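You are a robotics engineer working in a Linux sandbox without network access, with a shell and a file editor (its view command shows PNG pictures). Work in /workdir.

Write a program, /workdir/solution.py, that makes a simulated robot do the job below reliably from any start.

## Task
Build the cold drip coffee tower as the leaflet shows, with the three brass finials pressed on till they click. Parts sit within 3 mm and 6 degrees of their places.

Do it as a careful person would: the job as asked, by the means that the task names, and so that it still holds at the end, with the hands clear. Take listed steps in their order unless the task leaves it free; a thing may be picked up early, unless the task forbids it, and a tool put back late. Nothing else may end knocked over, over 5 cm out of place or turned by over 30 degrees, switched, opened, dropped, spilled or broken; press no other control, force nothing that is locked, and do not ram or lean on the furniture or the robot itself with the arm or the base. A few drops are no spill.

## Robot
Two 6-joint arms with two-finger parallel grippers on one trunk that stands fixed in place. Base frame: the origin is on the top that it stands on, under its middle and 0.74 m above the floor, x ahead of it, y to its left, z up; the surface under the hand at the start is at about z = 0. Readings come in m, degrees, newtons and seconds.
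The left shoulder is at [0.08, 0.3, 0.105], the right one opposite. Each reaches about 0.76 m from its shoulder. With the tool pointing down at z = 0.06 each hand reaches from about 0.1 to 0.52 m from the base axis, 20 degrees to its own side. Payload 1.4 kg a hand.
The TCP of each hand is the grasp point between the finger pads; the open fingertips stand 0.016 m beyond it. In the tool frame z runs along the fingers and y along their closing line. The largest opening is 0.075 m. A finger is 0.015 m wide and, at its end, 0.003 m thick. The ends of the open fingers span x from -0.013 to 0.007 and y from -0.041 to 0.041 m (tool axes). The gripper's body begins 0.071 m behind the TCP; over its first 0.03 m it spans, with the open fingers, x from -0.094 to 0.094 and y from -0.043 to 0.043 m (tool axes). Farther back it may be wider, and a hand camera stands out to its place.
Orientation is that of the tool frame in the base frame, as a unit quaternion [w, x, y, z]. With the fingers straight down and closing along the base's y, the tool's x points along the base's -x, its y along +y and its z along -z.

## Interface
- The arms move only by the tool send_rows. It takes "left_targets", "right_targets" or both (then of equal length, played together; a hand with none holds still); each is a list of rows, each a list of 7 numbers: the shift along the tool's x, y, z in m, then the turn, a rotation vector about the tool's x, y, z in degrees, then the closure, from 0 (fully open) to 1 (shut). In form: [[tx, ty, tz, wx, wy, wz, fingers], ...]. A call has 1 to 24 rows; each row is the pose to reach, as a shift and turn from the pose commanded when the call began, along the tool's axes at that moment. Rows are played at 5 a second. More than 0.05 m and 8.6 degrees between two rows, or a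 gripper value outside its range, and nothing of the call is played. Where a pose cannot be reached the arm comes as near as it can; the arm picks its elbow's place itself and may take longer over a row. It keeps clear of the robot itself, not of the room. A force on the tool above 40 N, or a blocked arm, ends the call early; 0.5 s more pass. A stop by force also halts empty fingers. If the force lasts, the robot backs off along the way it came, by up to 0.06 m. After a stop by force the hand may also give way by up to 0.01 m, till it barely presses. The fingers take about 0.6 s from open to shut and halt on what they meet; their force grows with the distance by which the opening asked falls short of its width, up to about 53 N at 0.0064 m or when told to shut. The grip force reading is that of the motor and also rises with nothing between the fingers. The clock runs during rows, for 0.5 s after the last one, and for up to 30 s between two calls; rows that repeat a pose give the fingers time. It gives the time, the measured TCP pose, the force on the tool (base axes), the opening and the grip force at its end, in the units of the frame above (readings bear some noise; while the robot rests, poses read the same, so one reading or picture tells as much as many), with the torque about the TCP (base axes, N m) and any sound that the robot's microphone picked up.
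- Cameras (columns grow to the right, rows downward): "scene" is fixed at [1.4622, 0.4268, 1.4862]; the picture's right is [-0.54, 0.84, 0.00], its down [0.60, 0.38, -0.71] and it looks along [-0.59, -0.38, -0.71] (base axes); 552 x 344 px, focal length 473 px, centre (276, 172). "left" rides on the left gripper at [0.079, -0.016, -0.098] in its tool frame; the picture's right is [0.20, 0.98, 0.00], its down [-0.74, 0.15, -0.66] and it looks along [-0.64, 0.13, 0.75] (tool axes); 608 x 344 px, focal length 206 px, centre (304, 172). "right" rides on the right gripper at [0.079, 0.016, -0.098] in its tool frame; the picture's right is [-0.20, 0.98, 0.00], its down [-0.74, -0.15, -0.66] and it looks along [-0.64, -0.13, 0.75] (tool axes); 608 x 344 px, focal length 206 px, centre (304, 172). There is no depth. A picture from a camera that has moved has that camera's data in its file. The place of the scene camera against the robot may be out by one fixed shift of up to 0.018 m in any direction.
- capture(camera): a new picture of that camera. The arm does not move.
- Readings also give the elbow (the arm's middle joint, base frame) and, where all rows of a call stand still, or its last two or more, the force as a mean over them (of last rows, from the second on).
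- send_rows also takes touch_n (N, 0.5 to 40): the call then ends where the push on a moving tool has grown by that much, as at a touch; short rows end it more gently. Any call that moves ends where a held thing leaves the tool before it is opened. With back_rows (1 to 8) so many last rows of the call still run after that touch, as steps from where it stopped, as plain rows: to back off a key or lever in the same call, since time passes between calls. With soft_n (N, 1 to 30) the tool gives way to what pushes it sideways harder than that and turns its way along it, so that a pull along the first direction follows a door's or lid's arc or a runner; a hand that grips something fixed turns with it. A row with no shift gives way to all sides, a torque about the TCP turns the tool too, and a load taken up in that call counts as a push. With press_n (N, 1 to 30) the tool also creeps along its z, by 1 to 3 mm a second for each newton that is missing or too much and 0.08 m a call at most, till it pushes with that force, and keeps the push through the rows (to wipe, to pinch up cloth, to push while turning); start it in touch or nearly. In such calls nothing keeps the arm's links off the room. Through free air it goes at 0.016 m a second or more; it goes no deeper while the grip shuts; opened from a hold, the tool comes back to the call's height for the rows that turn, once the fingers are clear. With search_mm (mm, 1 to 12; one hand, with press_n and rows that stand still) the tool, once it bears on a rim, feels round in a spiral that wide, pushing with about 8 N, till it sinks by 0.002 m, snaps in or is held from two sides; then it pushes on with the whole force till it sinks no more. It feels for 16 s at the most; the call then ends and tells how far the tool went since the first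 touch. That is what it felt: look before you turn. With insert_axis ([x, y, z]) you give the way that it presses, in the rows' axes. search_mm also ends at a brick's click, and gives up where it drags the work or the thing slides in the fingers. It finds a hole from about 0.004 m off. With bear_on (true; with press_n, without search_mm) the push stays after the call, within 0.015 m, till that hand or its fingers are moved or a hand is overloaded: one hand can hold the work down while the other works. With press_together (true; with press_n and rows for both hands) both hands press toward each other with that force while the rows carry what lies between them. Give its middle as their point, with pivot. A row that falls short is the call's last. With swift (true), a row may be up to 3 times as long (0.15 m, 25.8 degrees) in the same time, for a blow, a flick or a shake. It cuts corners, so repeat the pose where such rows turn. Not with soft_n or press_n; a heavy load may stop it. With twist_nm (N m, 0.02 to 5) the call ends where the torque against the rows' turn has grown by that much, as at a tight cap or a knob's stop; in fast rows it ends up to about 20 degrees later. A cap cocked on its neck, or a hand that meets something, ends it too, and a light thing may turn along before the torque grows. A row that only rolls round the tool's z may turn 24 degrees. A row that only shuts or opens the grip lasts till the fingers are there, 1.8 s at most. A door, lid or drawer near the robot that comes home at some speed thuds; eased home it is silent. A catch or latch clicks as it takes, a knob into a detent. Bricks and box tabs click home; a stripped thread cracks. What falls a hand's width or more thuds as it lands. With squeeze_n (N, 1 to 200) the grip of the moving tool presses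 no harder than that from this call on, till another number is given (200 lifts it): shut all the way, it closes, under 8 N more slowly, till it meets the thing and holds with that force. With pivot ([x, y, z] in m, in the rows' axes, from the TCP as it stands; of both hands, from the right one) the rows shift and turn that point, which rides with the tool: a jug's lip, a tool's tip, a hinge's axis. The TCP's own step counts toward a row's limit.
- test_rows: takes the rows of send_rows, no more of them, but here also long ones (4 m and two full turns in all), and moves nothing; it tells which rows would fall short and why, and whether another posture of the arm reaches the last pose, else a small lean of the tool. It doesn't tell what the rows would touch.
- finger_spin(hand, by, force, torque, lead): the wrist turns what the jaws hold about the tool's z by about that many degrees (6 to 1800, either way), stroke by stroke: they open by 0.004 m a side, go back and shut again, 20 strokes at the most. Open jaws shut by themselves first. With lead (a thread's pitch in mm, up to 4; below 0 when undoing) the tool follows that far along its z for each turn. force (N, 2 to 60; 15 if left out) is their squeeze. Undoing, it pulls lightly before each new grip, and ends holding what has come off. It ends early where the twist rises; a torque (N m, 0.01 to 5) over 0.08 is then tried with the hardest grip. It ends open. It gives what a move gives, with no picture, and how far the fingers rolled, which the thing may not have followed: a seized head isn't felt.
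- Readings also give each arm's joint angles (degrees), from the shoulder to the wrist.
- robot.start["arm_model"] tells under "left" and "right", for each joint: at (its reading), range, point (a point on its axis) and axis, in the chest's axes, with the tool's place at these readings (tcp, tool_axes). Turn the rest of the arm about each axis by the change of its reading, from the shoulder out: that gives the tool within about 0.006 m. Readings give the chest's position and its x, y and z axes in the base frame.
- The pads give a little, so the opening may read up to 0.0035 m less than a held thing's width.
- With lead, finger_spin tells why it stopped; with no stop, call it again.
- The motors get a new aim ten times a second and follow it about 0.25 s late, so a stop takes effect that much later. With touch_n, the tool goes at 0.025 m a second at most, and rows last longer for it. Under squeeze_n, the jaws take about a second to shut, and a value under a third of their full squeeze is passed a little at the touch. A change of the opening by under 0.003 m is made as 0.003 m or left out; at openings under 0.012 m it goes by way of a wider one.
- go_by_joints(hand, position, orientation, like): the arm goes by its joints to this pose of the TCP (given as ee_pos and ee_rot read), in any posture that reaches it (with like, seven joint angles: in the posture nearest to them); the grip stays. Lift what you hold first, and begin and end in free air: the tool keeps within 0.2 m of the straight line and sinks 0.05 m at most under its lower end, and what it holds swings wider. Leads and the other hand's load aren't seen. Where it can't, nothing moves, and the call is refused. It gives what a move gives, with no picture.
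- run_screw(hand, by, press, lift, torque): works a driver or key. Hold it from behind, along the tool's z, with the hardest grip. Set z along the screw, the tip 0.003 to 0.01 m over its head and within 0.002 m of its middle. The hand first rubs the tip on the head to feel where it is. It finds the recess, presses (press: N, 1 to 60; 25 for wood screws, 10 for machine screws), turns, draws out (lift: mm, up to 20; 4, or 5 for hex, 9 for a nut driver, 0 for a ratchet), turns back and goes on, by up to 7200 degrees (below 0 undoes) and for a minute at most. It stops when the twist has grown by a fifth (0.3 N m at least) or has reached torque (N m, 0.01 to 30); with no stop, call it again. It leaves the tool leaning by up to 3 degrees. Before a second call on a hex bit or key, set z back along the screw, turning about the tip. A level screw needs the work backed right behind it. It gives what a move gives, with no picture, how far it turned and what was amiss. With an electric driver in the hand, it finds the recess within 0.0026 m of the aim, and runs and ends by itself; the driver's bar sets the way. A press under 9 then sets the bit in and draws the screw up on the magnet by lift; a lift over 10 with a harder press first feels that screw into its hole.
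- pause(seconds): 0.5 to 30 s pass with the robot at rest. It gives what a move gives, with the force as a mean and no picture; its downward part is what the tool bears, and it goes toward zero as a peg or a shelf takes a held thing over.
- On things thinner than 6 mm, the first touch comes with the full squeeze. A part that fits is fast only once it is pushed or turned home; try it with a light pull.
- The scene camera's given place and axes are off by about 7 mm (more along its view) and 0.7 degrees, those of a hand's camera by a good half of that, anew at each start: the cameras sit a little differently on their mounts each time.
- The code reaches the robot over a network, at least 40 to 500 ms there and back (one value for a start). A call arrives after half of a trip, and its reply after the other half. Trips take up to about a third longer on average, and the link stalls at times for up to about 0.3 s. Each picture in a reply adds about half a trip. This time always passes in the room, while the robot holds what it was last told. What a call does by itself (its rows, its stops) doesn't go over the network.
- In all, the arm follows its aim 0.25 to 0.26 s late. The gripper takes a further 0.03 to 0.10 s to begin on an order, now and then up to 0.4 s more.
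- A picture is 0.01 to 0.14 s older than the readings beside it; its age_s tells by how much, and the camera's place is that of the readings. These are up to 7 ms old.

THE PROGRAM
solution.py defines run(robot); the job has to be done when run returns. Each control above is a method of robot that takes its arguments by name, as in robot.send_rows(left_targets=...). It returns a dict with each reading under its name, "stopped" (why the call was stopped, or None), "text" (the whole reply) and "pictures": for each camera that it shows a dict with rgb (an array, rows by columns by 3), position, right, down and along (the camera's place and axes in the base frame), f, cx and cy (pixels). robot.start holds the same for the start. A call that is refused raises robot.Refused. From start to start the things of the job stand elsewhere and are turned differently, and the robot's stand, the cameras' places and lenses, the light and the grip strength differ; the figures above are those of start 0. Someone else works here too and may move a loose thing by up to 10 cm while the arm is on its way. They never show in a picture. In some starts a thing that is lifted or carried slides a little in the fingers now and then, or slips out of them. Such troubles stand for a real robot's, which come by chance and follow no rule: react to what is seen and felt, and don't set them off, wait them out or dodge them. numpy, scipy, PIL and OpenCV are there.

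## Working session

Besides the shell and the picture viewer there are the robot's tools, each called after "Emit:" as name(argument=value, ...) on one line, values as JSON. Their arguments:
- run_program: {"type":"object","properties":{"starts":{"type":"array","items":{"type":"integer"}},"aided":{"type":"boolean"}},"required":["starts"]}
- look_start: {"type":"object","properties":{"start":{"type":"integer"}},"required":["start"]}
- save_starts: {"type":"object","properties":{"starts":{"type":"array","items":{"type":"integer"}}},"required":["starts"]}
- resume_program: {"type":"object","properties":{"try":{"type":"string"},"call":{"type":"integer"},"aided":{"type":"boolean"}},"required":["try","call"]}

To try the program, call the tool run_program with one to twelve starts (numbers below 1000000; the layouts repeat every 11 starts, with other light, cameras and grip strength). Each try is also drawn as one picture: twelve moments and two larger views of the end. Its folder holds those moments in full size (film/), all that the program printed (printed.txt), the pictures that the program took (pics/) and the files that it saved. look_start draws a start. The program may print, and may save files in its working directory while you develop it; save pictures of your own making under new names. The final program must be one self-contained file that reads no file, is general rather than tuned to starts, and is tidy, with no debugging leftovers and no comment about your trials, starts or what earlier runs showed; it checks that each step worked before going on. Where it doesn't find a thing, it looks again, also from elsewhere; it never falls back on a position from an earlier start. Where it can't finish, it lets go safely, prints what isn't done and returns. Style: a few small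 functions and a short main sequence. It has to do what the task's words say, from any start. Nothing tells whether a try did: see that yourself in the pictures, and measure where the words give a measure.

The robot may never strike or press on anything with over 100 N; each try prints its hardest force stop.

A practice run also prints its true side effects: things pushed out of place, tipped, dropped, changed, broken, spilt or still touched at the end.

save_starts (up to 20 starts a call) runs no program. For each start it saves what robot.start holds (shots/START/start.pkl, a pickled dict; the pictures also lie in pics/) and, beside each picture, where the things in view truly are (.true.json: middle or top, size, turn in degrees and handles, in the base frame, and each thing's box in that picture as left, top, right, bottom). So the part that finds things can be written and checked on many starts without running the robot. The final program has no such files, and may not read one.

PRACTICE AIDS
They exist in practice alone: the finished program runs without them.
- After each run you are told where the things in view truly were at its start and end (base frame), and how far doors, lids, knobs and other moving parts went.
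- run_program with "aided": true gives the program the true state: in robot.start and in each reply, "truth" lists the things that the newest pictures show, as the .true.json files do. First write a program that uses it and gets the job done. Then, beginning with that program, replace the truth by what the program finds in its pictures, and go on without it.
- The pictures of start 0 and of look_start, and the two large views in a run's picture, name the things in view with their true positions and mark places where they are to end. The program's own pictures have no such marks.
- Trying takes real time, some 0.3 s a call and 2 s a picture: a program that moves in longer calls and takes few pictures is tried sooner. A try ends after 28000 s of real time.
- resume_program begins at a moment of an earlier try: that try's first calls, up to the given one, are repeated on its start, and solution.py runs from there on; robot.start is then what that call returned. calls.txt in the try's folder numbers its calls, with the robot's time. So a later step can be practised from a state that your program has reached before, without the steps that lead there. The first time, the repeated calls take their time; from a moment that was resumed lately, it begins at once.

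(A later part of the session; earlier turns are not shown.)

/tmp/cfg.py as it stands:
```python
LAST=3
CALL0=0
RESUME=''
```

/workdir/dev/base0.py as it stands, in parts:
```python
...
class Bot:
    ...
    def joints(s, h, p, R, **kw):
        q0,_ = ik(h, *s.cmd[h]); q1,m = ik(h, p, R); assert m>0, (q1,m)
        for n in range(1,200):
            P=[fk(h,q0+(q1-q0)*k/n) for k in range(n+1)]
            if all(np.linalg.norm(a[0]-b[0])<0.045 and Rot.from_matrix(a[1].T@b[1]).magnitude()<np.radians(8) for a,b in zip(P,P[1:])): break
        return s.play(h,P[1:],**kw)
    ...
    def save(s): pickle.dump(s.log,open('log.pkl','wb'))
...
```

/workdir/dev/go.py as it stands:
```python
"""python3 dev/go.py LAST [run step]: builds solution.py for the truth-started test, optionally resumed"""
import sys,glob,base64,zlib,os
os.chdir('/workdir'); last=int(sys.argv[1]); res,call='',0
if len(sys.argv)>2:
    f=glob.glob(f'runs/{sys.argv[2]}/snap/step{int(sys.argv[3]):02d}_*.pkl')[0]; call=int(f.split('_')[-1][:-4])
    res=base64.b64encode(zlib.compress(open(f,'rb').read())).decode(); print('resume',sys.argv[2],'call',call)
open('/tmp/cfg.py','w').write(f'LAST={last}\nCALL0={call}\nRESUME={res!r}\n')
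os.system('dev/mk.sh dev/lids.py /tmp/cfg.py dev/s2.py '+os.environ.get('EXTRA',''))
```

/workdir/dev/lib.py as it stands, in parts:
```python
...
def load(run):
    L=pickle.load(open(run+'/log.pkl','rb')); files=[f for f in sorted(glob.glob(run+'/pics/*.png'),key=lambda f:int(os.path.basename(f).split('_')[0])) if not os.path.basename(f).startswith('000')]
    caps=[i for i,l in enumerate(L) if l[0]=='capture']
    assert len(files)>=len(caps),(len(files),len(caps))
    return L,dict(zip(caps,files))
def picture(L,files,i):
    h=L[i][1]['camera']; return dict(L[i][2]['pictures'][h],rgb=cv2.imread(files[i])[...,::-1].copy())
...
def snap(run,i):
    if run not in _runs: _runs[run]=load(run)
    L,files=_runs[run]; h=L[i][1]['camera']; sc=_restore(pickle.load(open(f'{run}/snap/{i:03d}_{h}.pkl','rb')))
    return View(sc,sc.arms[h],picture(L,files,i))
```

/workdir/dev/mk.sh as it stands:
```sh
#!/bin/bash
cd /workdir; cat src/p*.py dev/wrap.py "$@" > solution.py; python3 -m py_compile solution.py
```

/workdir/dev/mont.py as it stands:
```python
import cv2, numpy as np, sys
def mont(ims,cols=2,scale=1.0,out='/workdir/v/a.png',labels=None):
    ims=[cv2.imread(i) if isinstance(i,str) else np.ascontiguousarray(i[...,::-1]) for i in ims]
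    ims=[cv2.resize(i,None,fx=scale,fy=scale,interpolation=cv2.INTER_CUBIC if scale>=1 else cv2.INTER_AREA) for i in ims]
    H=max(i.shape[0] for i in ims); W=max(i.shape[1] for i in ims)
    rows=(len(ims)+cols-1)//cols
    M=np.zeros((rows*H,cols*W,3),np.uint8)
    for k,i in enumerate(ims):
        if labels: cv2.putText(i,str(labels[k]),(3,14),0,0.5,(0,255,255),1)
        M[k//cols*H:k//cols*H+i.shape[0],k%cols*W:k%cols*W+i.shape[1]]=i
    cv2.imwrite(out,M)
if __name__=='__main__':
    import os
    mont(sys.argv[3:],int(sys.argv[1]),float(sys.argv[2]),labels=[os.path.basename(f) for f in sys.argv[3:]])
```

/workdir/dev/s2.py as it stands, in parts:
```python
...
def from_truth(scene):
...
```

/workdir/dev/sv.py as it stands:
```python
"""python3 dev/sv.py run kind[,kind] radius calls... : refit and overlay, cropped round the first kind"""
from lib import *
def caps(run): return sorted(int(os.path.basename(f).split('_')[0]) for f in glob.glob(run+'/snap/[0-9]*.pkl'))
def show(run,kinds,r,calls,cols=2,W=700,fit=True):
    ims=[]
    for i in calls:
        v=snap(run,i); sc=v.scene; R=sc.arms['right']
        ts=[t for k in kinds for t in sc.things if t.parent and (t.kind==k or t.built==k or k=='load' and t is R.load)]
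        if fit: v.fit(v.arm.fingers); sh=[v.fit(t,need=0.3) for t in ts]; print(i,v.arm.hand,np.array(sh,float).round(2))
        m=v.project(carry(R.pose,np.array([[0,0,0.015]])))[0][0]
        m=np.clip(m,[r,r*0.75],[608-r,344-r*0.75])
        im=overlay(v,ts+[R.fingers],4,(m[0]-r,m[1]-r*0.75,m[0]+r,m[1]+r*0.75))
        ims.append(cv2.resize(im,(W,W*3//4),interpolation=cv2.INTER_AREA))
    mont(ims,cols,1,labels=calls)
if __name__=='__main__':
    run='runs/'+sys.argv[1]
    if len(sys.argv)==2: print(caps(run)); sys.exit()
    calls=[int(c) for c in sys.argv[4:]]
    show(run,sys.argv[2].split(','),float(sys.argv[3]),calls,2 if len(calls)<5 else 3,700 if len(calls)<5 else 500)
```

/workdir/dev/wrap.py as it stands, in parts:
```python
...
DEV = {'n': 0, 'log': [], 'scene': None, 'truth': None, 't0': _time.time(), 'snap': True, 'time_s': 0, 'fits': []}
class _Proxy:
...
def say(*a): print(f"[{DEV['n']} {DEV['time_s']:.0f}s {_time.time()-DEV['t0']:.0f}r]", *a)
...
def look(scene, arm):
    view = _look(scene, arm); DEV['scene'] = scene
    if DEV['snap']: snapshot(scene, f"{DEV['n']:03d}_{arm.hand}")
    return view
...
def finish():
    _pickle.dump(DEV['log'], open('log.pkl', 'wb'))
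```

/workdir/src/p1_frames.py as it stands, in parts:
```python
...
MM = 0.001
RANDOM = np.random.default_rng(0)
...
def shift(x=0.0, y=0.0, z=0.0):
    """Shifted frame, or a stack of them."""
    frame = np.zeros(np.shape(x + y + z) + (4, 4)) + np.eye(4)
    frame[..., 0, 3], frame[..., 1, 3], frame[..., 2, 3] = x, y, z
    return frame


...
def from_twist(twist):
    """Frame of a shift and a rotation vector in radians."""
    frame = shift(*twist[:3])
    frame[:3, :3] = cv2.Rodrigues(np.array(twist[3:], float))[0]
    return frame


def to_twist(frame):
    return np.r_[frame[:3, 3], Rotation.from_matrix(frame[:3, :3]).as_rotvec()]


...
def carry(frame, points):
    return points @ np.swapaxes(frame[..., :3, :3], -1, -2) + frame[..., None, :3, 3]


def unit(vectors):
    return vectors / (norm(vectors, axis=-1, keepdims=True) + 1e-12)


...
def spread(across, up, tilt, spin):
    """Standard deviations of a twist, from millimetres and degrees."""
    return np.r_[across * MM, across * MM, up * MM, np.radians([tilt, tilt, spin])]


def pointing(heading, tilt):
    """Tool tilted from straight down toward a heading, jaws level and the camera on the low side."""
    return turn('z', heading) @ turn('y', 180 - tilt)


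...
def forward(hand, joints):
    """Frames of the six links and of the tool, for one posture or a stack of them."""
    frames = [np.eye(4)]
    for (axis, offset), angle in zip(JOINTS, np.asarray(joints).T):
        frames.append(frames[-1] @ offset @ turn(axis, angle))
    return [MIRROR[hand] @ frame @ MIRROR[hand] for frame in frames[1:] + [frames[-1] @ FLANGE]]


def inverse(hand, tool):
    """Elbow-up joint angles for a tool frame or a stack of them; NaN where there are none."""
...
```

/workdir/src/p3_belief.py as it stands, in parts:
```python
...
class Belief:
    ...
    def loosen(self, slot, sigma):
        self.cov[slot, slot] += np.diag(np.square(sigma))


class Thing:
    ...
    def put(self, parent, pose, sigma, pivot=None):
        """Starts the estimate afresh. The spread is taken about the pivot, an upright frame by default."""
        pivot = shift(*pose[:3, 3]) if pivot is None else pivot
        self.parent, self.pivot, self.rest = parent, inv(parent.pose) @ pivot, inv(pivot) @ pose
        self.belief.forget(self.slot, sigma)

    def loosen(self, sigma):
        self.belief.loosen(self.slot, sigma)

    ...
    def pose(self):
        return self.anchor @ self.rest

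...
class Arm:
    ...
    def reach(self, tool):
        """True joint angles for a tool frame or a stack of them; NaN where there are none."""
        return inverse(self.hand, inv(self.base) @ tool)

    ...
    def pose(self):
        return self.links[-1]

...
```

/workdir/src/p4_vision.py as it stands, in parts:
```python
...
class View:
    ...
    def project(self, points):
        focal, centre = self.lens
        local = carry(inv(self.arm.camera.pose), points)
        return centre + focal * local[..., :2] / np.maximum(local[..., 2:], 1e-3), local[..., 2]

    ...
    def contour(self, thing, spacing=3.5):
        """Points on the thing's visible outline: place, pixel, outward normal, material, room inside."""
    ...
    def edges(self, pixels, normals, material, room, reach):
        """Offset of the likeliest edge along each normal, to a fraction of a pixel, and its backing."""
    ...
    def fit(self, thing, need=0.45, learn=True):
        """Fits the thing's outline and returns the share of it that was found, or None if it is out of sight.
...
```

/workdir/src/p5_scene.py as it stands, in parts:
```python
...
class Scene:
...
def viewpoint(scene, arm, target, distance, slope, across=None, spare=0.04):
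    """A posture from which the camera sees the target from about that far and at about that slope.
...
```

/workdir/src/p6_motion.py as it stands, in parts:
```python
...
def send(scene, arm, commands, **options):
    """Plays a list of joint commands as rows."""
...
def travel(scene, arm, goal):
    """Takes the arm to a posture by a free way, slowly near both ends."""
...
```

```bash
cd /workdir && python3 dev/sv.py 011_start2; cat > dev/lag.py <<'E'
from lib import *
def moves(run,hand='right'):
    L=pickle.load(open(run+'/log.pkl','rb')); q=np.array(L[0][2][hand+'_joint angles'])[[0,1,3,4,5,6]]; c=q.copy(); out=[]
    for i,(n,kw,r) in enumerate(L):
        if n=='send_rows':
            q1=np.array(r[hand+'_joint angles'])[[0,1,3,4,5,6]]
            if hand+'_targets' in kw:
                w=kw[hand+'_targets'][-1]; c1=inverse(hand,forward(hand,c)[6]@from_twist(np.r_[w[:3],np.radians(w[3:6])]))
                out.append((i,len(kw[hand+'_targets']),c,c1,q,q1,r)); c=q1 if r['stopped'] else c1
            q=q1
    return out
if __name__=='__main__':
    np.set_printoptions(precision=1,formatter={'float':lambda v:f'{v:5.1f}'})
    for i,n,c,c1,q,q1,r in moves('runs/'+sys.argv[1]):
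        if len(sys.argv)>2 and not int(sys.argv[2])<=i<=int(sys.argv[3]): continue
        print(f'{i:3d} {n:2d} dc',c1-c,'dq',q1-q,'lag',c1-q1,'F',np.array(r['right_ft_force']))
E
python3 dev/lag.py 011_start2 7 55
```

```text
[2, 5, 9, 14, 19, 26, 29, 30, 34, 35, 38, 39, 41, 42, 45, 46, 50, 55]
  7  2 dc [ -0.0  -0.0   0.0   0.0   0.0  -0.0] dq [ -0.1   0.1   0.0   0.2   0.2   0.0] lag [  0.0   0.0  -0.1   0.0   0.2   0.0] F [  0.8   0.6   0.2]
  8 20 dc [ 38.1  42.2 -32.6 -12.8 -40.2  73.2] dq [ 38.0  42.2 -33.0 -12.5 -39.8  73.1] lag [  0.1   0.0   0.3  -0.2  -0.3   0.1] F [  0.0  -0.7   0.2]
 10  3 dc [  0.4   0.6   3.2  -3.4  -0.5   1.2] dq [  0.6   0.4   3.3  -3.6  -0.6   1.1] lag [ -0.1   0.3   0.2  -0.1  -0.2   0.2] F [ -3.0  -2.3  -0.5]
 11  1 dc [ -0.4   0.2  -0.8   0.5   0.1  -0.1] dq [ -0.3   0.2  -0.2   0.1   0.1   0.1] lag [ -0.2   0.3  -0.4   0.4  -0.2   0.0] F [ -4.4  -2.0  -1.5]
 12  1 dc [  0.1   0.0  -0.2   0.1   0.0  -0.2] dq [  0.0   0.1  -0.6   0.3   0.0   0.0] lag [ -0.1   0.2   0.0   0.1  -0.2  -0.2] F [ -1.2  -0.4   0.1]
 13  1 dc [  0.1  -0.1   0.7  -0.6   0.0  -0.2] dq [  0.1   0.1   0.1   0.0   0.0  -0.4] lag [ -0.1  -0.0   0.6  -0.4  -0.2  -0.0] F [ -0.8  -0.1   0.9]
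 15  2 dc [ -0.4   0.5   1.8  -2.3  -0.0   0.5] dq [ -0.4   0.6   2.3  -2.6  -0.1   0.2] lag [ -0.1  -0.1   0.2  -0.1  -0.1   0.3] F [ -2.2  -1.3   0.0]
 16  1 dc [  0.5  -0.8  -0.8   0.7   0.1   0.0] dq [  0.2  -0.6  -0.4   0.4   0.1   0.2] lag [  0.2  -0.2  -0.2   0.1  -0.1   0.1] F [  0.5   0.7  -0.6]
 17  1 dc [  0.1   0.5  -0.1  -0.1   0.0  -0.4] dq [  0.1   0.1  -0.2   0.1  -0.1  -0.2] lag [  0.1   0.2  -0.1  -0.0   0.0  -0.1] F [  0.7  -0.2  -0.8]
 18  1 dc [ -0.0   0.1   0.5  -0.2   0.1  -0.0] dq [  0.0   0.1   0.1   0.0   0.1   0.0] lag [  0.1   0.2   0.3  -0.2   0.0  -0.1] F [  0.8  -0.6   0.5]
 20  1 dc [  0.0   0.3   0.6  -1.0  -0.1   0.4] dq [ -0.1   0.3   0.7  -1.1   0.0   0.1] lag [  0.3   0.2   0.2  -0.1  -0.0   0.2] F [ -3.6  -2.1  -0.3]
 21  1 dc [  0.1  -0.0  -0.5   0.1  -0.0   0.0] dq [  0.1   0.2  -0.6   0.2  -0.1   0.1] lag [  0.3  -0.1   0.3  -0.2   0.0   0.1] F [  0.9   1.0   0.2]
 22  1 dc [  0.0  -0.2   0.8  -0.1   0.1  -0.1] dq [  0.3  -0.2   1.0  -0.4   0.2   0.1] lag [  0.0  -0.1   0.1   0.1  -0.1  -0.1] F [ -2.3  -1.5  -0.7]
 23  1 dc [ -0.5  -0.0  -0.9   0.7  -0.1  -0.3] dq [ -0.3   0.0  -1.3   1.0  -0.1  -0.2] lag [ -0.2  -0.1   0.5  -0.3  -0.1  -0.2] F [ -4.1  -0.7  -0.7]
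 24  2 dc [ -0.0   0.0  -0.0  -0.0   0.0  -0.0] dq [  0.0   0.0   0.0  -0.1   0.0  -0.1] lag [ -0.2  -0.1   0.5  -0.2  -0.1  -0.1] F [  0.3  -0.1   0.3]
 25  5 dc [ -0.0  -0.9  -3.2   4.1  -0.0  -0.0] dq [ -0.1  -0.4  -2.4   3.7   0.0   0.0] lag [ -0.1  -0.6  -0.4   0.2  -0.1  -0.1] F [ -0.4  -0.3  -1.1]
 27 13 dc [-28.8 -33.6  37.6  -4.4   0.1   4.4] dq [-28.8 -33.7  37.2  -4.3   0.5   3.9] lag [ -0.1  -0.5   0.1   0.1  -0.5   0.4] F [  2.9   0.5   0.4]
 31  2 dc [ -0.2   0.0   1.9  -2.0   0.0   0.1] dq [ -0.4  -0.2   1.9  -1.8  -0.2   0.0] lag [  0.2  -0.3  -0.1   0.0  -0.2   0.5] F [  2.0   0.4  -0.5]
 32  1 dc [  0.5   0.2  -0.1  -0.2   0.5   0.1] dq [  0.6   0.2  -0.2   0.1   0.6   0.3] lag [  0.1  -0.2   0.0  -0.2  -0.4   0.3] F [ -0.9  -0.7  -0.8]
 33  1 dc [ -0.6   0.1   0.1  -0.3  -0.6  -0.5] dq [ -0.3   0.0   0.1  -0.3  -0.5  -0.2] lag [ -0.2  -0.2   0.0  -0.2  -0.5  -0.0] F [ -0.2  -0.2  -0.3]
 36  1 dc [ -0.0   0.1   0.9  -0.9   0.4  -0.0] dq [ -0.3   0.0   1.0  -1.0   0.0  -0.2] lag [  0.0  -0.1  -0.1  -0.1  -0.1   0.2] F [  1.6   0.4  -0.1]
 37  1 dc [  0.5   0.1  -0.5   0.1   0.1   0.4] dq [  0.4   0.0  -0.1   0.0   0.2   0.4] lag [  0.2  -0.1  -0.5  -0.0  -0.2   0.2] F [ -0.4   0.6  -1.4]
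 40  4 dc [  0.1   0.7   2.0  -2.6  -0.1  -0.5] dq [  0.2   0.7   1.1  -1.8   0.0  -0.3] lag [  0.0  -0.1   0.3  -0.8  -0.2   0.0] F [  0.9  -1.0   2.2]
 43  2 dc [ -0.0   0.0   0.0   0.0   0.0  -0.0] dq [  0.0  -0.1   0.2  -0.4  -0.1   0.0] lag [  0.0  -0.0   0.1  -0.4  -0.1   0.0] F [ -0.1   0.1   0.0]
 44  3 dc [ -0.0  -1.2  -2.7   3.6  -0.0  -0.0] dq [  0.3  -1.0  -2.6   3.1   0.1   0.3] lag [ -0.3  -0.2  -0.0   0.1  -0.2  -0.3] F [ -0.3  -0.5  -1.1]
 48  2 dc [ -0.0   0.0   0.0  -0.0   0.0  -0.0] dq [  0.0  -0.1  -0.1   0.0  -0.2  -0.1] lag [ -0.2  -0.1   0.1   0.1  -0.0  -0.2] F [ -0.9   0.3  -0.6]
 49 13 dc [ 39.9  -1.1 -13.2   5.5   2.6   6.5] dq [ 39.8  -1.2 -13.3   5.6   2.8   6.2] lag [ -0.0  -0.0   0.2  -0.0  -0.2   0.1] F [ -0.9  -1.5  -0.1]
 51  3 dc [  0.3  -0.0   4.1  -4.1  -0.4   0.5] dq [  0.0   0.0   4.1  -4.2  -0.6   0.4] lag [  0.3  -0.0   0.1   0.1  -0.0   0.2] F [  2.4   1.6   1.7]
 52  1 dc [  0.3   0.0  -0.5   0.9   0.4   0.1] dq [  0.3   0.0  -0.3   0.9   0.1   0.1] lag [  0.3  -0.0  -0.1   0.1   0.3   0.2] F [  0.4  -0.6  -0.5]
 53  1 dc [ -0.0   0.0   0.1  -0.7   0.1  -0.0] dq [  0.3   0.0   0.0  -0.3   0.4   0.1] lag [ -0.1  -0.0  -0.0  -0.3   0.0   0.1] F [  0.4  -0.3   0.3]
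 54  1 dc [ -0.3   0.0   0.1   0.0  -0.5  -0.1] dq [ -0.5   0.0   0.1  -0.4  -0.6  -0.3] lag [  0.1  -0.0  -0.1   0.1   0.1   0.2] F [  0.5   1.1  -0.2]
```

```bash
cd /workdir && cat > /tmp/x.py <<'E'
import sys; sys.path.insert(0,'/workdir/dev')
from lib import *
L=pickle.load(open('runs/011_start2/log.pkl','rb')); R=[];C=[]
for i,(n,kw,r) in enumerate(L):
    if 'right_ee_pos' in r:
        q=np.array(r['right_joint angles'])[[0,1,3,4,5,6]]; T=np.eye(4); T[:3,:3]=Rotation.from_quat(r['right_ee_rot'],scalar_first=True).as_matrix(); T[:3,3]=r['right_ee_pos']
        d=to_twist(inv(forward('right',q)[6])@T); R.append(np.r_[d[:3]*1000,np.degrees(d[3:])])
        if i in(27,28,24,23,43,42,40): print(i,r['right_joint angles'],r['right_ee_pos'],r['right_ee_rot'])
    elif kw.get('camera')=='right':
        p=r['pictures']['right']; G=np.eye(4); G[:3,:3]=Rotation.from_matrix(np.stack([p['right'],p['down'],p['along']],1)).as_matrix(); G[:3,3]=p['position']
        C.append([inv(T)@G,inv(forward('right',q)[6])@G])
print(np.mean(R,0),np.std(R,0)); print(p)
for k in(0,1):
    D=np.array([to_twist(c[k]@inv(C[0][k])) for c in C]); print(D.std(0)*[1000,1000,1000,57.3,57.3,57.3])
print(L[40][2]['text'])
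E
python3 /tmp/x.py; python3 dev/sv.py 011_start2 'base,drip dish' 110 29 30 41 42
```

```text
23 [23.1, 32.2, 0.0, 85.0, 52.8, 88.5, -4.9] [0.4321, -0.1409, 0.0256] [0.084, -0.242, 0.966, 0.027]
24 [23.1, 32.2, 0.0, 85.0, 52.7, 88.5, -5.0] [0.4324, -0.1408, 0.0257] [0.085, -0.242, 0.966, 0.027]
27 [-5.8, -1.9, 0.0, 119.8, 52.1, 89.0, -1.1] [0.313, -0.3235, 0.0629] [0.087, 0.039, 0.995, 0.003]
28 [-5.8, -1.9, 0.0, 119.9, 52.0, 89.0, -1.1] [0.3127, -0.3234, 0.0624] [0.087, 0.039, 0.995, 0.003]
40 [-5.6, -1.2, 0.0, 123.7, 47.2, 89.1, -1.1] [0.3117, -0.3229, 0.0439] [0.09, 0.038, 0.995, 0.003]
43 [-5.6, -1.3, 0.0, 123.9, 46.8, 89.0, -1.1] [0.3128, -0.3228, 0.0434] [0.092, 0.038, 0.995, 0.003]
[-0.0296 -0.055  -0.1669 -0.0058 -0.0074  0.0055] [0.2288 0.1839 0.1954 0.0509 0.0552 0.0641]
{'position': array([ 0.2017, -0.1699,  0.1738]), 'right': array([-0.3043,  0.9485,  0.0874]), 'down': array([0.4888, 0.0767, 0.869 ]), 'along': array([ 0.8177,  0.3071, -0.4869]), 'f': 206.2, 'cx': 304.0, 'cy': 172.0, 'age_s': 0.036}
[0.3632 0.4159 0.3331 0.0515 0.0467 0.0461]
[0.3609 0.3523 0.3252 0.019  0.0624 0.0414]
time_s: 47.7
left_ee_pos: [0.1868, 0.0683, 0.157]
left_ee_rot: [0.217, 0.48, 0.742, -0.414]
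left_ft_force: [0.3, 0.1, 0.7]
left_ft_torque: [0.02, 0.01, 0.03]
left_opening: 0.075
left_grip_force: 0.1
left_joint angles: [36.7, -26.7, 0.0, 130.4, 39.0, 45.2, -13.3]
left_elbow: [-0.0188, 0.359, 0.3411]
right_ee_pos: [0.3117, -0.3229, 0.0439]
right_ee_rot: [0.09, 0.038, 0.995, 0.003]
right_ft_force: [0.9, -1.0, 2.2]
right_ft_torque: [0.01, 0.06, 0.03]
right_opening: 0.0027
right_grip_force: 58.4
right_joint angles: [-5.6, -1.2, 0.0, 123.7, 47.2, 89.1, -1.1]
right_elbow: [0.0742, -0.3009, 0.3691]
right joints allow a turn about the tool's z of: [120.0, -120.0]
chest position: [0.0, -0.0002, 0.1049]
chest axes: [[1.0, 0.0, 0.0], [0.0, 1.0, 0.0], [0.0, 0.0, 1.0]]
29 right [0.78 0.87]
30 left [0.45  nan]
41 right [0.64 0.8 ]
42 left [0.42  nan]
```

View /workdir/v/a.png

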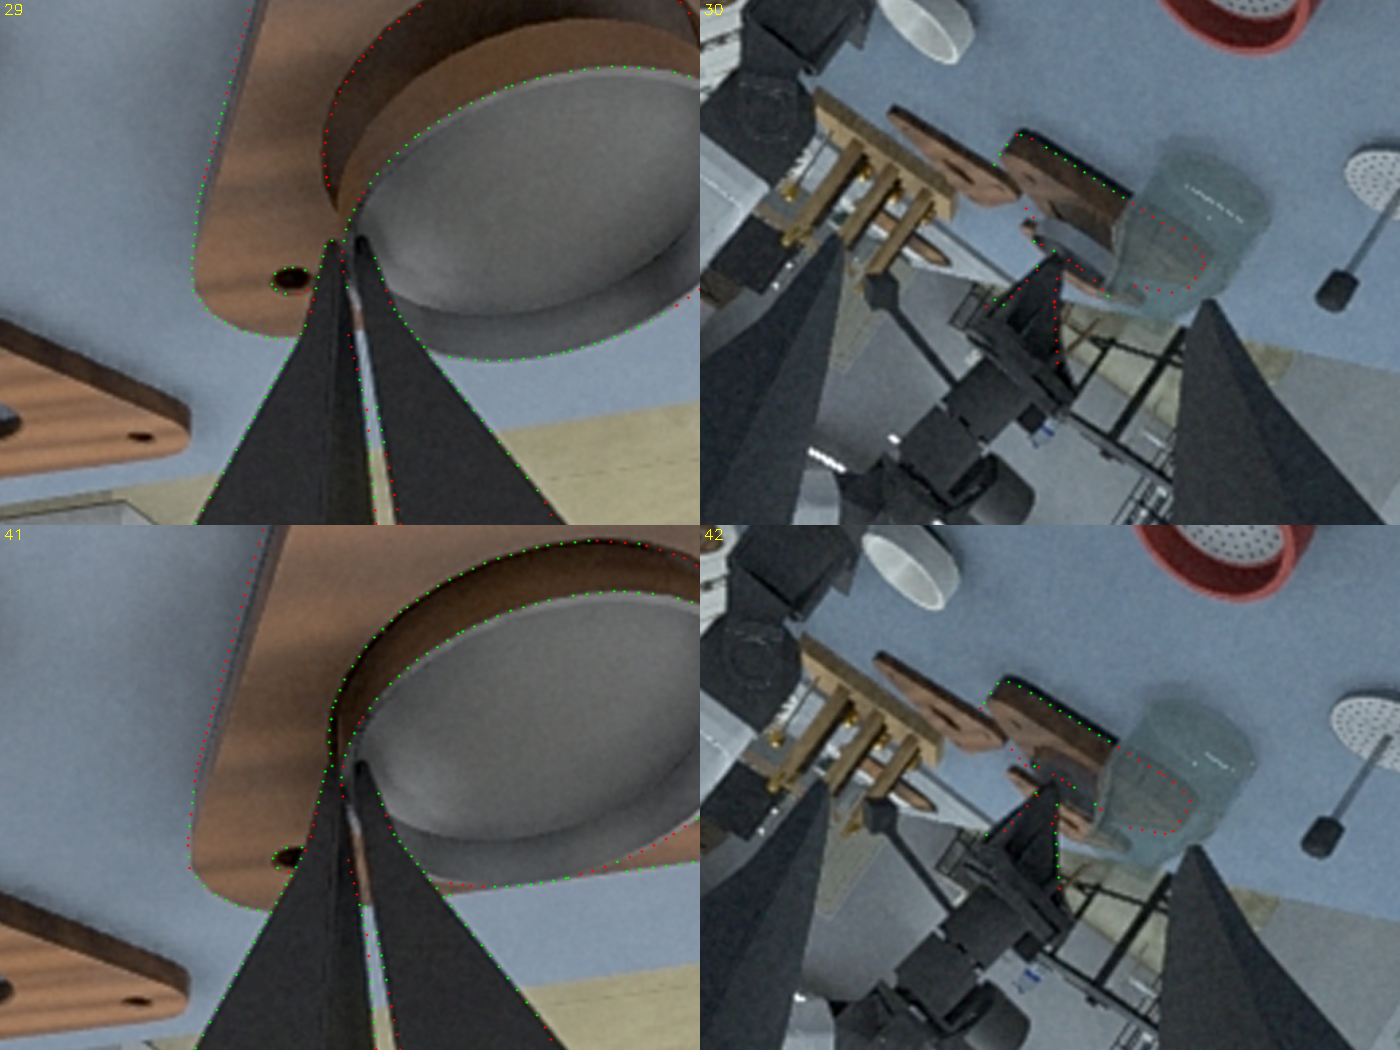

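```bash
cd /workdir && cat > /tmp/x.py <<'E'
import sys; sys.path.insert(0,'/workdir/dev')
from lib import *
L=pickle.load(open('runs/011_start2/log.pkl','rb')); R=[];C=[]
for i,(n,kw,r) in enumerate(L[:50]):
    if i<27: continue
    if 'right_ee_pos' in r: print(i,r['time_s'],r['left_joint angles'],r['left_ee_pos'],r['left_ee_rot'])
    elif kw.get('camera')=='left':
        p=r['pictures']['left']; print(i,'   pic',p['position'],p['along'],p['right'])
for run in('011_start2','009_start3','009_start5'):
  L=pickle.load(open(f'runs/{run}/log.pkl','rb')); C=[]
  for i,(n,kw,r) in enumerate(L):
    if 'right_ee_pos' in r: q=np.array(r['right_joint angles'])[[0,1,3,4,5,6]]
    if 'right' in r['pictures']:
        p=r['pictures']['right']; G=np.eye(4); G[:3,:3]=Rotation.from_matrix(np.stack([p['right'],p['down'],p['along']],1)).as_matrix(); G[:3,3]=p['position']; C.append((i,q,G))
  M0=inv(forward('right',C[0][1])[6])@C[0][2]; M=M0@from_twist(np.mean([to_twist(inv(M0)@inv(forward('right',q)[6])@G) for i,q,G in C],0))
  for i,q,G in C: print(i,(inverse('right',G@inv(M))-q).round(2))
E
python3 /tmp/x.py
```

```text
27 37.8 [29.9, -24.4, 0.0, 64.7, 72.3, 90.2, -0.5] [0.2586, 0.187, 0.4383] [0.537, 0.217, 0.803, -0.14]
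28 41.3 [36.7, -26.7, 0.0, 130.4, 38.9, 45.2, -13.3] [0.1867, 0.0681, 0.1571] [0.216, 0.481, 0.742, -0.414]
30    pic [0.1456 0.1883 0.1618] [ 0.3469 -0.9378 -0.0165] [ 0.7845  0.2997 -0.5429]
31 42.7 [36.6, -26.7, 0.0, 130.4, 39.0, 45.2, -13.3] [0.1869, 0.0683, 0.1572] [0.217, 0.48, 0.742, -0.414]
32 43.4 [36.7, -26.7, 0.0, 130.4, 39.0, 45.2, -13.3] [0.1869, 0.0683, 0.1571] [0.217, 0.48, 0.742, -0.414]
33 44.1 [36.7, -26.7, 0.0, 130.4, 39.0, 45.2, -13.3] [0.1869, 0.0683, 0.1571] [0.217, 0.48, 0.742, -0.414]
35    pic [0.1455 0.1882 0.1618] [ 0.3467 -0.9379 -0.0168] [ 0.7844  0.2997 -0.543 ]
36 45.2 [36.7, -26.7, 0.0, 130.4, 39.0, 45.2, -13.3] [0.1869, 0.0683, 0.1571] [0.217, 0.48, 0.742, -0.414]
37 46.0 [36.7, -26.7, 0.0, 130.4, 39.0, 45.2, -13.3] [0.1868, 0.0683, 0.1571] [0.217, 0.48, 0.742, -0.414]
39    pic [0.1455 0.1882 0.1618] [ 0.3467 -0.9379 -0.0168] [ 0.7843  0.2997 -0.5431]
40 47.7 [36.7, -26.7, 0.0, 130.4, 39.0, 45.2, -13.3] [0.1868, 0.0683, 0.157] [0.217, 0.48, 0.742, -0.414]
42    pic [0.1455 0.1882 0.1617] [ 0.3467 -0.9379 -0.0169] [ 0.7843  0.2997 -0.5431]
43 49.1 [36.7, -26.7, 0.0, 130.4, 39.0, 45.2, -13.3] [0.1868, 0.0683, 0.157] [0.217, 0.48, 0.742, -0.414]
44 50.3 [36.7, -26.7, 0.0, 130.4, 39.0, 45.2, -13.3] [0.1868, 0.0683, 0.157] [0.217, 0.48, 0.742, -0.414]
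46    pic [0.1454 0.1883 0.1617] [ 0.3466 -0.9379 -0.017 ] [ 0.7843  0.2997 -0.5432]
47 54.0 [29.1, -23.7, 0.0, 63.6, 72.4, 89.7, 0.2] [0.2614, 0.1872, 0.4411] [0.538, 0.209, 0.804, -0.142]
48 55.4 [29.2, -23.7, 0.0, 63.6, 72.4, 89.8, 0.2] [0.2612, 0.1869, 0.4412] [0.539, 0.209, 0.804, -0.142]
49 58.6 [29.2, -23.7, 0.0, 63.6, 72.4, 89.8, 0.2] [0.2612, 0.187, 0.4413] [0.539, 0.209, 0.804, -0.142]
0 [-0.08 -0.08  0.1  -0.07 -0.04 -0.04]
2 [-0.29  0.07 -0.09  0.07 -0.17 -0.31]
5 [-0.14 -0.18  0.27 -0.19  0.01 -0.22]
9 [ 0.02 -0.11  0.04 -0.03 -0.03  0.04]
14 [ 0.01 -0.03  0.03 -0.07 -0.01  0.07]
19 [ 0.06 -0.09  0.17 -0.12  0.01 -0.  ]
26 [ 0.02 -0.05  0.15 -0.04  0.04 -0.02]
29 [-0.    0.06  0.01  0.03  0.02 -0.04]
34 [-0.11  0.02  0.04 -0.08 -0.02 -0.06]
38 [-0.03  0.02 -0.09  0.02  0.01 -0.02]
41 [-0.05 -0.08  0.07  0.04 -0.01 -0.1 ]
45 [-0.12  0.11 -0.04 -0.02 -0.04 -0.09]
50 [ 0.07 -0.   -0.09  0.04  0.05  0.07]
55 [ 0.08  0.02 -0.09  0.11  0.06  0.14]
0 [ 0.12 -0.07  0.07 -0.03 -0.01  0.15]
2 [ 0.38  0.1  -0.1   0.04  0.21  0.26]
4 [ 0.52  0.11 -0.22  0.25  0.26  0.44]
6 [ 0.23 -0.05 -0.09  0.23  0.12  0.18]
8 [ 0.07 -0.08 -0.08  0.22  0.01  0.01]
10 [ 0.46  0.1  -0.17  0.17  0.21  0.39]
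13 [ 0.65 -0.07  0.07 -0.21  0.2   0.61]
15 [ 0.69 -0.03  0.11 -0.35  0.36  0.7 ]
18 [-0.39  0.18 -0.06 -0.22 -0.24 -0.33]
0 [ 0.07 -0.07  0.14 -0.12 -0.02  0.11]
2 [ 0.39  0.13 -0.19 -0.06  0.19  0.3 ]
4 [ 0.27  0.05 -0.14  0.1   0.09  0.28]
6 [ 0.12  0.01 -0.06  0.13 -0.03  0.17]
8 [-0.25 -0.   -0.2   0.21 -0.11 -0.08]
10 [ 0.33  0.08 -0.22  0.09  0.11  0.25]
13 [ 0.34 -0.1   0.21 -0.26  0.11  0.29]
15 [ 0.36 -0.    0.14 -0.21  0.01  0.13]
17 [-0.22  0.13 -0.03 -0.15 -0.18 -0.22]
```

```bash
cd /workdir && cat > dev/s3.py <<'E'
def run(robot):
    robot=_Proxy(robot); scene=Scene(robot); arm=scene.arms['right']; scene.safe_height=0.1; D=[]
    try:
        for tool in (shift(0.3,-0.3,0.16)@pointing(0,40),shift(0.27,-0.25,0.33)@pointing(20,52)):
            travel(scene,arm,arm.reach(tool))
            for k in range(40):
                c0,q0=arm.command.copy(),arm.joints.copy()
                goal=shift(*RANDOM.normal(0,1,3)*MM*RANDOM.choice([0.7,2,4]))@tool
                dq=arm.reach(goal)-arm.true_joints; n=RANDOM.choice([1,3])
                c=arm.joints+dq
                send(scene,arm,[c0+(c-c0)*(i+1)/n for i in range(n)]); q1=arm.joints.copy()
                send(scene,arm,[c]); q2=arm.joints.copy()
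                send(scene,arm,[c]*3); q3=arm.joints.copy()
                D.append(np.r_[n,c0,q0,c,q1,q2,q3])
        np.save('D.npy',D)
    finally: finish()
E
dev/mk.sh dev/s3.py
```

```text
(no output)
```

Emit:
run_program(starts=[2], aided=true)

```text
start 2: the program ran to its end; ended at 235 s after 242 calls; force stops 0; side effects: none; picture: runs/012_start2/film.png
truly, at the start (base frame, m): tower base middle [0.298, -0.283, 0.012], turned 87.0 degrees; drip dish middle [0.414, -0.106, 0.008], turned 89.0 degrees; small carafe middle [0.306, -0.13, 0.044], turned 101.0 degrees; white funnel middle [0.128, -0.193, 0.012], turned 62.0 degrees; pale post middle [0.226, -0.615, 0.091], turned 105.0 degrees; dark post middle [0.239, -0.663, 0.091], turned 105.0 degrees; pale post middle [0.177, -0.628, 0.091], turned 105.0 degrees; dark post middle [0.19, -0.676, 0.091], turned 105.0 degrees; pale post middle [0.129, -0.641, 0.091], turned 105.0 degrees; dark post middle [0.142, -0.689, 0.091], turned 105.0 degrees; tower shelf middle [0.386, -0.496, 0.006], turned 87.0 degrees; tower shelf middle [0.208, -0.475, 0.006], turned 90.0 degrees; coffee cylinder middle [0.445, -0.005, 0.048], turned 103.0 degrees; steel filter middle [0.318, -0.013, 0.031], turned 68.0 degrees; water globe middle [0.405, 0.136, 0.049], turned 75.0 degrees; globe lid middle [0.191, 0.121, 0.009], turned 116.0 degrees
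truly, at the end (base frame, m): tower base middle [0.298, -0.283, 0.012], turned 87.0 degrees; drip dish middle [0.414, -0.106, 0.008], turned 89.0 degrees; small carafe middle [0.306, -0.13, 0.044], turned 101.0 degrees; white funnel middle [0.128, -0.193, 0.012], turned 62.0 degrees; pale post middle [0.226, -0.615, 0.091], turned 105.0 degrees; dark post middle [0.239, -0.663, 0.091], turned 105.0 degrees; pale post middle [0.177, -0.628, 0.091], turned 105.0 degrees; dark post middle [0.19, -0.676, 0.091], turned 105.0 degrees; pale post middle [0.129, -0.641, 0.091], turned 105.0 degrees; dark post middle [0.142, -0.689, 0.091], turned 105.0 degrees; tower shelf middle [0.386, -0.496, 0.006], turned 87.0 degrees; tower shelf middle [0.208, -0.475, 0.006], turned 90.0 degrees; coffee cylinder middle [0.445, -0.005, 0.048], turned 103.0 degrees; steel filter middle [0.318, -0.013, 0.031], turned 68.0 degrees; red spreader middle [0.201, 0.007, 0.01], turned 98.0 degrees; water globe middle [0.405, 0.136, 0.049], turned 75.0 degrees
```

```bash
cd /workdir && cat > /tmp/x.py <<'E'
import sys; sys.path.insert(0,'/workdir/dev')
from lib import *
D=np.load(sorted(glob.glob('runs/*/D.npy'))[-1]); n=D[:,0]; c0,q0,c,q1,q2,q3=D[:,1:].reshape(-1,6,6).transpose(1,0,2)
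np.set_printoptions(precision=2)
tip=lambda q:forward('right',q)[6][:,:3,3]*1000
for s in(slice(0,40),slice(40,80)):
  for k in(1,3):
    m=n[s]==k; print('rows',k,'q1-q3',(q1-q3)[s][m].std(0),(tip(q1)-tip(q3))[s][m].std(0),'q2-q3',(q2-q3)[s][m].std(0),(tip(q2)-tip(q3))[s][m].std(0))
  print('lag',(c-q3)[s].mean(0),(c-q3)[s].std(0),(tip(c)-tip(q3))[s].mean(0),(tip(c)-tip(q3))[s].std(0))
  for j in range(6):
    w=(c-q0)[s,j]; l=(c-q3)[s,j]; print(j,[f'{l[(w>a)&(w<=b)].mean():.2f}±{l[(w>a)&(w<=b)].std():.2f}({((w>a)&(w<=b)).sum()})' for a,b in((-9,-0.8),(-0.8,-0.3),(-0.3,0),(0,0.3),(0.3,0.8),(0.8,9)) if ((w>a)&(w<=b)).any()])
E
python3 /tmp/x.py
```

```text
rows 1 q1-q3 [0.04 0.02 0.   0.03 0.05 0.05] [0.11 0.19 0.12] q2-q3 [0. 0. 0. 0. 0. 0.] [0. 0. 0.]
rows 3 q1-q3 [0.04 0.02 0.02 0.02 0.04 0.03] [0.1  0.16 0.17] q2-q3 [0. 0. 0. 0. 0. 0.] [0. 0. 0.]
lag [ 0.08 -0.14  0.13 -0.09  0.04  0.06] [0.2  0.13 0.21 0.18 0.19 0.19] [-0.17  0.28 -0.08] [0.64 0.53 0.92]
0 ['-0.02±0.16(7)', '-0.15±0.13(8)', '0.03±0.05(5)', '0.15±0.08(6)', '0.17±0.15(6)', '0.32±0.10(8)']
1 ['-0.24±0.10(4)', '-0.24±0.06(11)', '-0.15±0.08(15)', '0.03±0.06(5)', '-0.00±0.16(3)', '-0.00±0.07(2)']
2 ['-0.20±0.10(3)', '-0.06±0.12(5)', '-0.04±0.09(8)', '0.16±0.08(8)', '0.33±0.07(10)', '0.31±0.15(6)']
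3 ['-0.34±0.06(4)', '-0.27±0.07(8)', '-0.12±0.08(14)', '0.04±0.05(6)', '0.17±0.09(4)', '0.12±0.09(4)']
4 ['-0.09±0.10(6)', '-0.20±0.05(5)', '-0.10±0.11(9)', '0.14±0.07(10)', '0.24±0.10(6)', '0.29±0.07(4)']
5 ['-0.08±0.10(6)', '-0.14±0.08(7)', '-0.09±0.15(5)', '0.13±0.09(8)', '0.22±0.09(9)', '0.31±0.10(5)']
rows 1 q1-q3 [0.06 0.06 0.04 0.02 0.06 0.03] [0.27 0.3  0.21] q2-q3 [0.02 0.   0.02 0.   0.02 0.  ] [0.01 0.02 0.14]
rows 3 q1-q3 [0.07 0.02 0.04 0.03 0.03 0.04] [0.14 0.26 0.19] q2-q3 [0.   0.   0.02 0.   0.02 0.  ] [0.01 0.06 0.12]
lag [ 0.26 -0.05  0.07 -0.04  0.23  0.23] [0.24 0.14 0.23 0.25 0.26 0.2 ] [-0.2   0.49 -0.18] [0.96 0.53 0.77]
0 ['0.21±0.23(14)', '-0.25±0.00(1)', '0.21±0.20(5)', '0.16±0.00(1)', '0.34±0.21(19)']
1 ['-0.06±0.13(7)', '-0.16±0.10(9)', '-0.10±0.06(5)', '-0.05±0.11(5)', '0.01±0.16(8)', '0.07±0.10(6)']
2 ['-0.07±0.15(9)', '-0.13±0.25(6)', '-0.09±0.06(3)', '0.16±0.04(4)', '0.14±0.16(9)', '0.29±0.18(9)']
3 ['-0.30±0.08(6)', '-0.22±0.15(11)', '-0.15±0.15(4)', '0.08±0.10(3)', '0.14±0.12(11)', '0.27±0.26(5)']
4 ['0.09±0.24(13)', '0.23±0.00(1)', '-0.20±0.00(2)', '0.23±0.18(4)', '0.56±0.13(5)', '0.29±0.18(15)']
5 ['0.07±0.14(12)', '0.04±0.06(2)', '-0.03±0.15(2)', '0.20±0.05(5)', '0.42±0.18(4)', '0.37±0.12(15)']
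```

```bash
cd /workdir && python3 dev/sv.py 011_start2 'carafe' 150 50 55
```

```text
50 right [0.48]
55 right [0.38]
```

View /workdir/v/a.png

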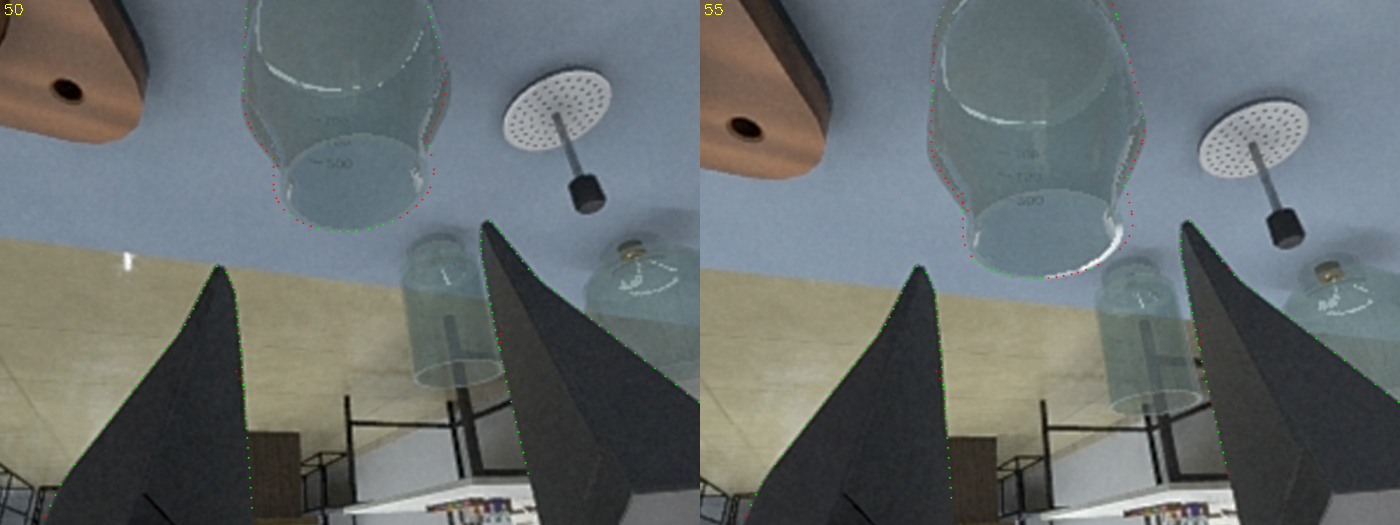

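```bash
cd /workdir && cat > dev/s4.py <<'E'
def run(robot):
    robot=_Proxy(robot); V=[]
    try:
        scene=Scene(robot); from_truth(scene); scene.safe_height=0.115
        for t in scene.things:
            if t.parent is scene.belief and t.kind!='rack': t.put(scene.belief,t.pose,spread(0.4,0,0,0.4*(t.kind in('base','shelf'))))
        def track(arm):
            v=look(scene,arm); v.fit(arm.fingers)
            for t in sorted(scene.things,key=lambda t:t.kind not in('base','shelf')): v.fit(t)
        for hand,arm in scene.arms.items(): track(arm)
        arm=scene.arms['right']
        for x,y in ((0.3,-0.3),(0.28,-0.62)):
            travel(scene,arm,viewpoint(scene,arm,np.array([x,y,0.]),0.35,65,spare=0.06)); track(arm)
        scene.safe_height=0.03
        for hand,kinds in (('right',['finial','needle','pale post','dark post','shelf','base','funnel','carafe']),('left',['coffee cylinder','filter','spreader','globe','lid'])):
            arm=scene.arms[hand]
            for k in kinds:
                t=[t for t in scene.things if t.kind==k][0]; m=carry(t.pose,t.shape.middle[None])[0]; ac=None
                for slope,d in ((15,0.13),(35,0.13),(65,0.15)):
                    try: travel(scene,arm,viewpoint(scene,arm,m,d+0.5*t.shape.radius,slope,ac,t.shape.radius+0.01))
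                    except Trouble as e: say(k,slope,e); continue
                    track(arm); ac=m-arm.camera.pose[:3,3]; V.append((DEV['n'],k))
            if hand=='right': travel(scene,arm,np.array([-20,-25,65,80,90,0.]))
        _pickle.dump(V,open('V.pkl','wb'))
    except Exception: _tb.print_exc()
    finally: finish()
E
python3 dev/go.py 3; dev/mk.sh dev/lids.py /tmp/cfg.py dev/s2.py dev/s4.py
```

```text
(no output)
```

Emit:
run_program(starts=[2], aided=true)

```text
start 2: the program ran to its end; ended at 240 s after 97 calls; force stops 0; side effects: none; picture: runs/013_start2/film.png
truly, at the start (base frame, m): tower base middle [0.298, -0.283, 0.012], turned 87.0 degrees; drip dish middle [0.414, -0.106, 0.008], turned 89.0 degrees; small carafe middle [0.306, -0.13, 0.044], turned 101.0 degrees; white funnel middle [0.128, -0.193, 0.012], turned 62.0 degrees; pale post middle [0.226, -0.615, 0.091], turned 105.0 degrees; dark post middle [0.239, -0.663, 0.091], turned 105.0 degrees; pale post middle [0.177, -0.628, 0.091], turned 105.0 degrees; dark post middle [0.19, -0.676, 0.091], turned 105.0 degrees; pale post middle [0.129, -0.641, 0.091], turned 105.0 degrees; dark post middle [0.142, -0.689, 0.091], turned 105.0 degrees; tower shelf middle [0.386, -0.496, 0.006], turned 87.0 degrees; tower shelf middle [0.208, -0.475, 0.006], turned 90.0 degrees; coffee cylinder middle [0.445, -0.005, 0.048], turned 103.0 degrees; steel filter middle [0.318, -0.013, 0.031], turned 68.0 degrees; water globe middle [0.405, 0.136, 0.049], turned 75.0 degrees; globe lid middle [0.191, 0.121, 0.009], turned 116.0 degrees
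truly, at the end (base frame, m): tower base middle [0.298, -0.283, 0.012], turned 87.0 degrees; drip dish middle [0.414, -0.106, 0.008], turned 89.0 degrees; small carafe middle [0.306, -0.13, 0.044], turned 101.0 degrees; white funnel middle [0.128, -0.193, 0.012], turned 62.0 degrees; pale post middle [0.226, -0.615, 0.091], turned 105.0 degrees; dark post middle [0.239, -0.663, 0.091], turned 105.0 degrees; pale post middle [0.177, -0.628, 0.091], turned 105.0 degrees; dark post middle [0.19, -0.676, 0.091], turned 105.0 degrees; pale post middle [0.129, -0.641, 0.091], turned 105.0 degrees; dark post middle [0.142, -0.689, 0.091], turned 105.0 degrees; tower shelf middle [0.386, -0.496, 0.006], turned 87.0 degrees; tower shelf middle [0.208, -0.475, 0.006], turned 90.0 degrees; coffee cylinder middle [0.445, -0.005, 0.048], turned 103.0 degrees; steel filter middle [0.318, -0.013, 0.031], turned 68.0 degrees; red spreader middle [0.201, 0.007, 0.01], turned 98.0 degrees; water globe middle [0.405, 0.136, 0.049], turned 75.0 degrees
```

```bash
cd /workdir && cat > dev/rect.py <<'E'
from lib import *
def rectify(v,t,half,W=400,pose=None,dots=True):
    """virtual upright camera looking at the thing's middle"""
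    P=t.pose if pose is None else pose; m=carry(P,t.shape.middle[None])[0]; e=v.arm.camera.pose[:3,3]
    a=unit(m-e); r=unit(np.cross(a,P[:3,2])); u=np.cross(r,a); g=np.linspace(-half,half,W)
    X=m+g[None,:,None]*r-g[:,None,None]*u; uv=v.project(X.reshape(-1,3))[0].reshape(W,W,2).astype(np.float32)
    im=cv2.remap(v.picture['rgb'],uv,None,cv2.INTER_CUBIC); im=np.clip((im.astype(float)-20)*255/(max(np.percentile(im,97),120)-10),0,255).astype(np.uint8)
    if dots:
        pts,px,n,mt,room=v.contour(t,3)
        if len(pts):
            off,b=v.edges(px,n,mt,room,1.5); d=pts-e; d=d*(norm(m-e)/(d@a))[:,None]+e-m
            for x,y,o,bb in zip(d@r,-d@u,off,b): cv2.circle(im,(int((x/half+1)/2*(W-1)*16),int((y/half+1)/2*(W-1)*16)),12,(0,255,0) if abs(o)<0.8 and bb>0.35 else (255,0,0),-1,cv2.LINE_AA,4)
    return im
if __name__=='__main__':
    run='runs/013_start2'; V=pickle.load(open(run+'/V.pkl','rb')); ims=[]; lab=[]
    for k in sys.argv[1].split(','):
        for i in [i for i,kk in V if kk==k]:
            v=snap(run,i); t=[t for t in v.scene.things if t.kind==k][0]; v.fit(v.arm.fingers)
            for o in v.scene.things:
                if o.kind in('base','shelf','spreader','funnel','lid'): v.fit(o)
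            t.loosen(spread(1,1,0,0)); s=v.fit(t,need=0.1); ims.append(rectify(v,t,max(t.shape.high-t.shape.low)*0.68,380)); lab.append(f'{i} {k} {s or 0:.2f} {norm(t.pose[:3,3]-v.arm.camera.pose[:3,3]):.2f}')
    mont(ims,int(sys.argv[2]) if len(sys.argv)>2 else 3,1,labels=lab)
E
python3 dev/rect.py 'carafe,coffee cylinder,globe'
```

```text
(no output)
```

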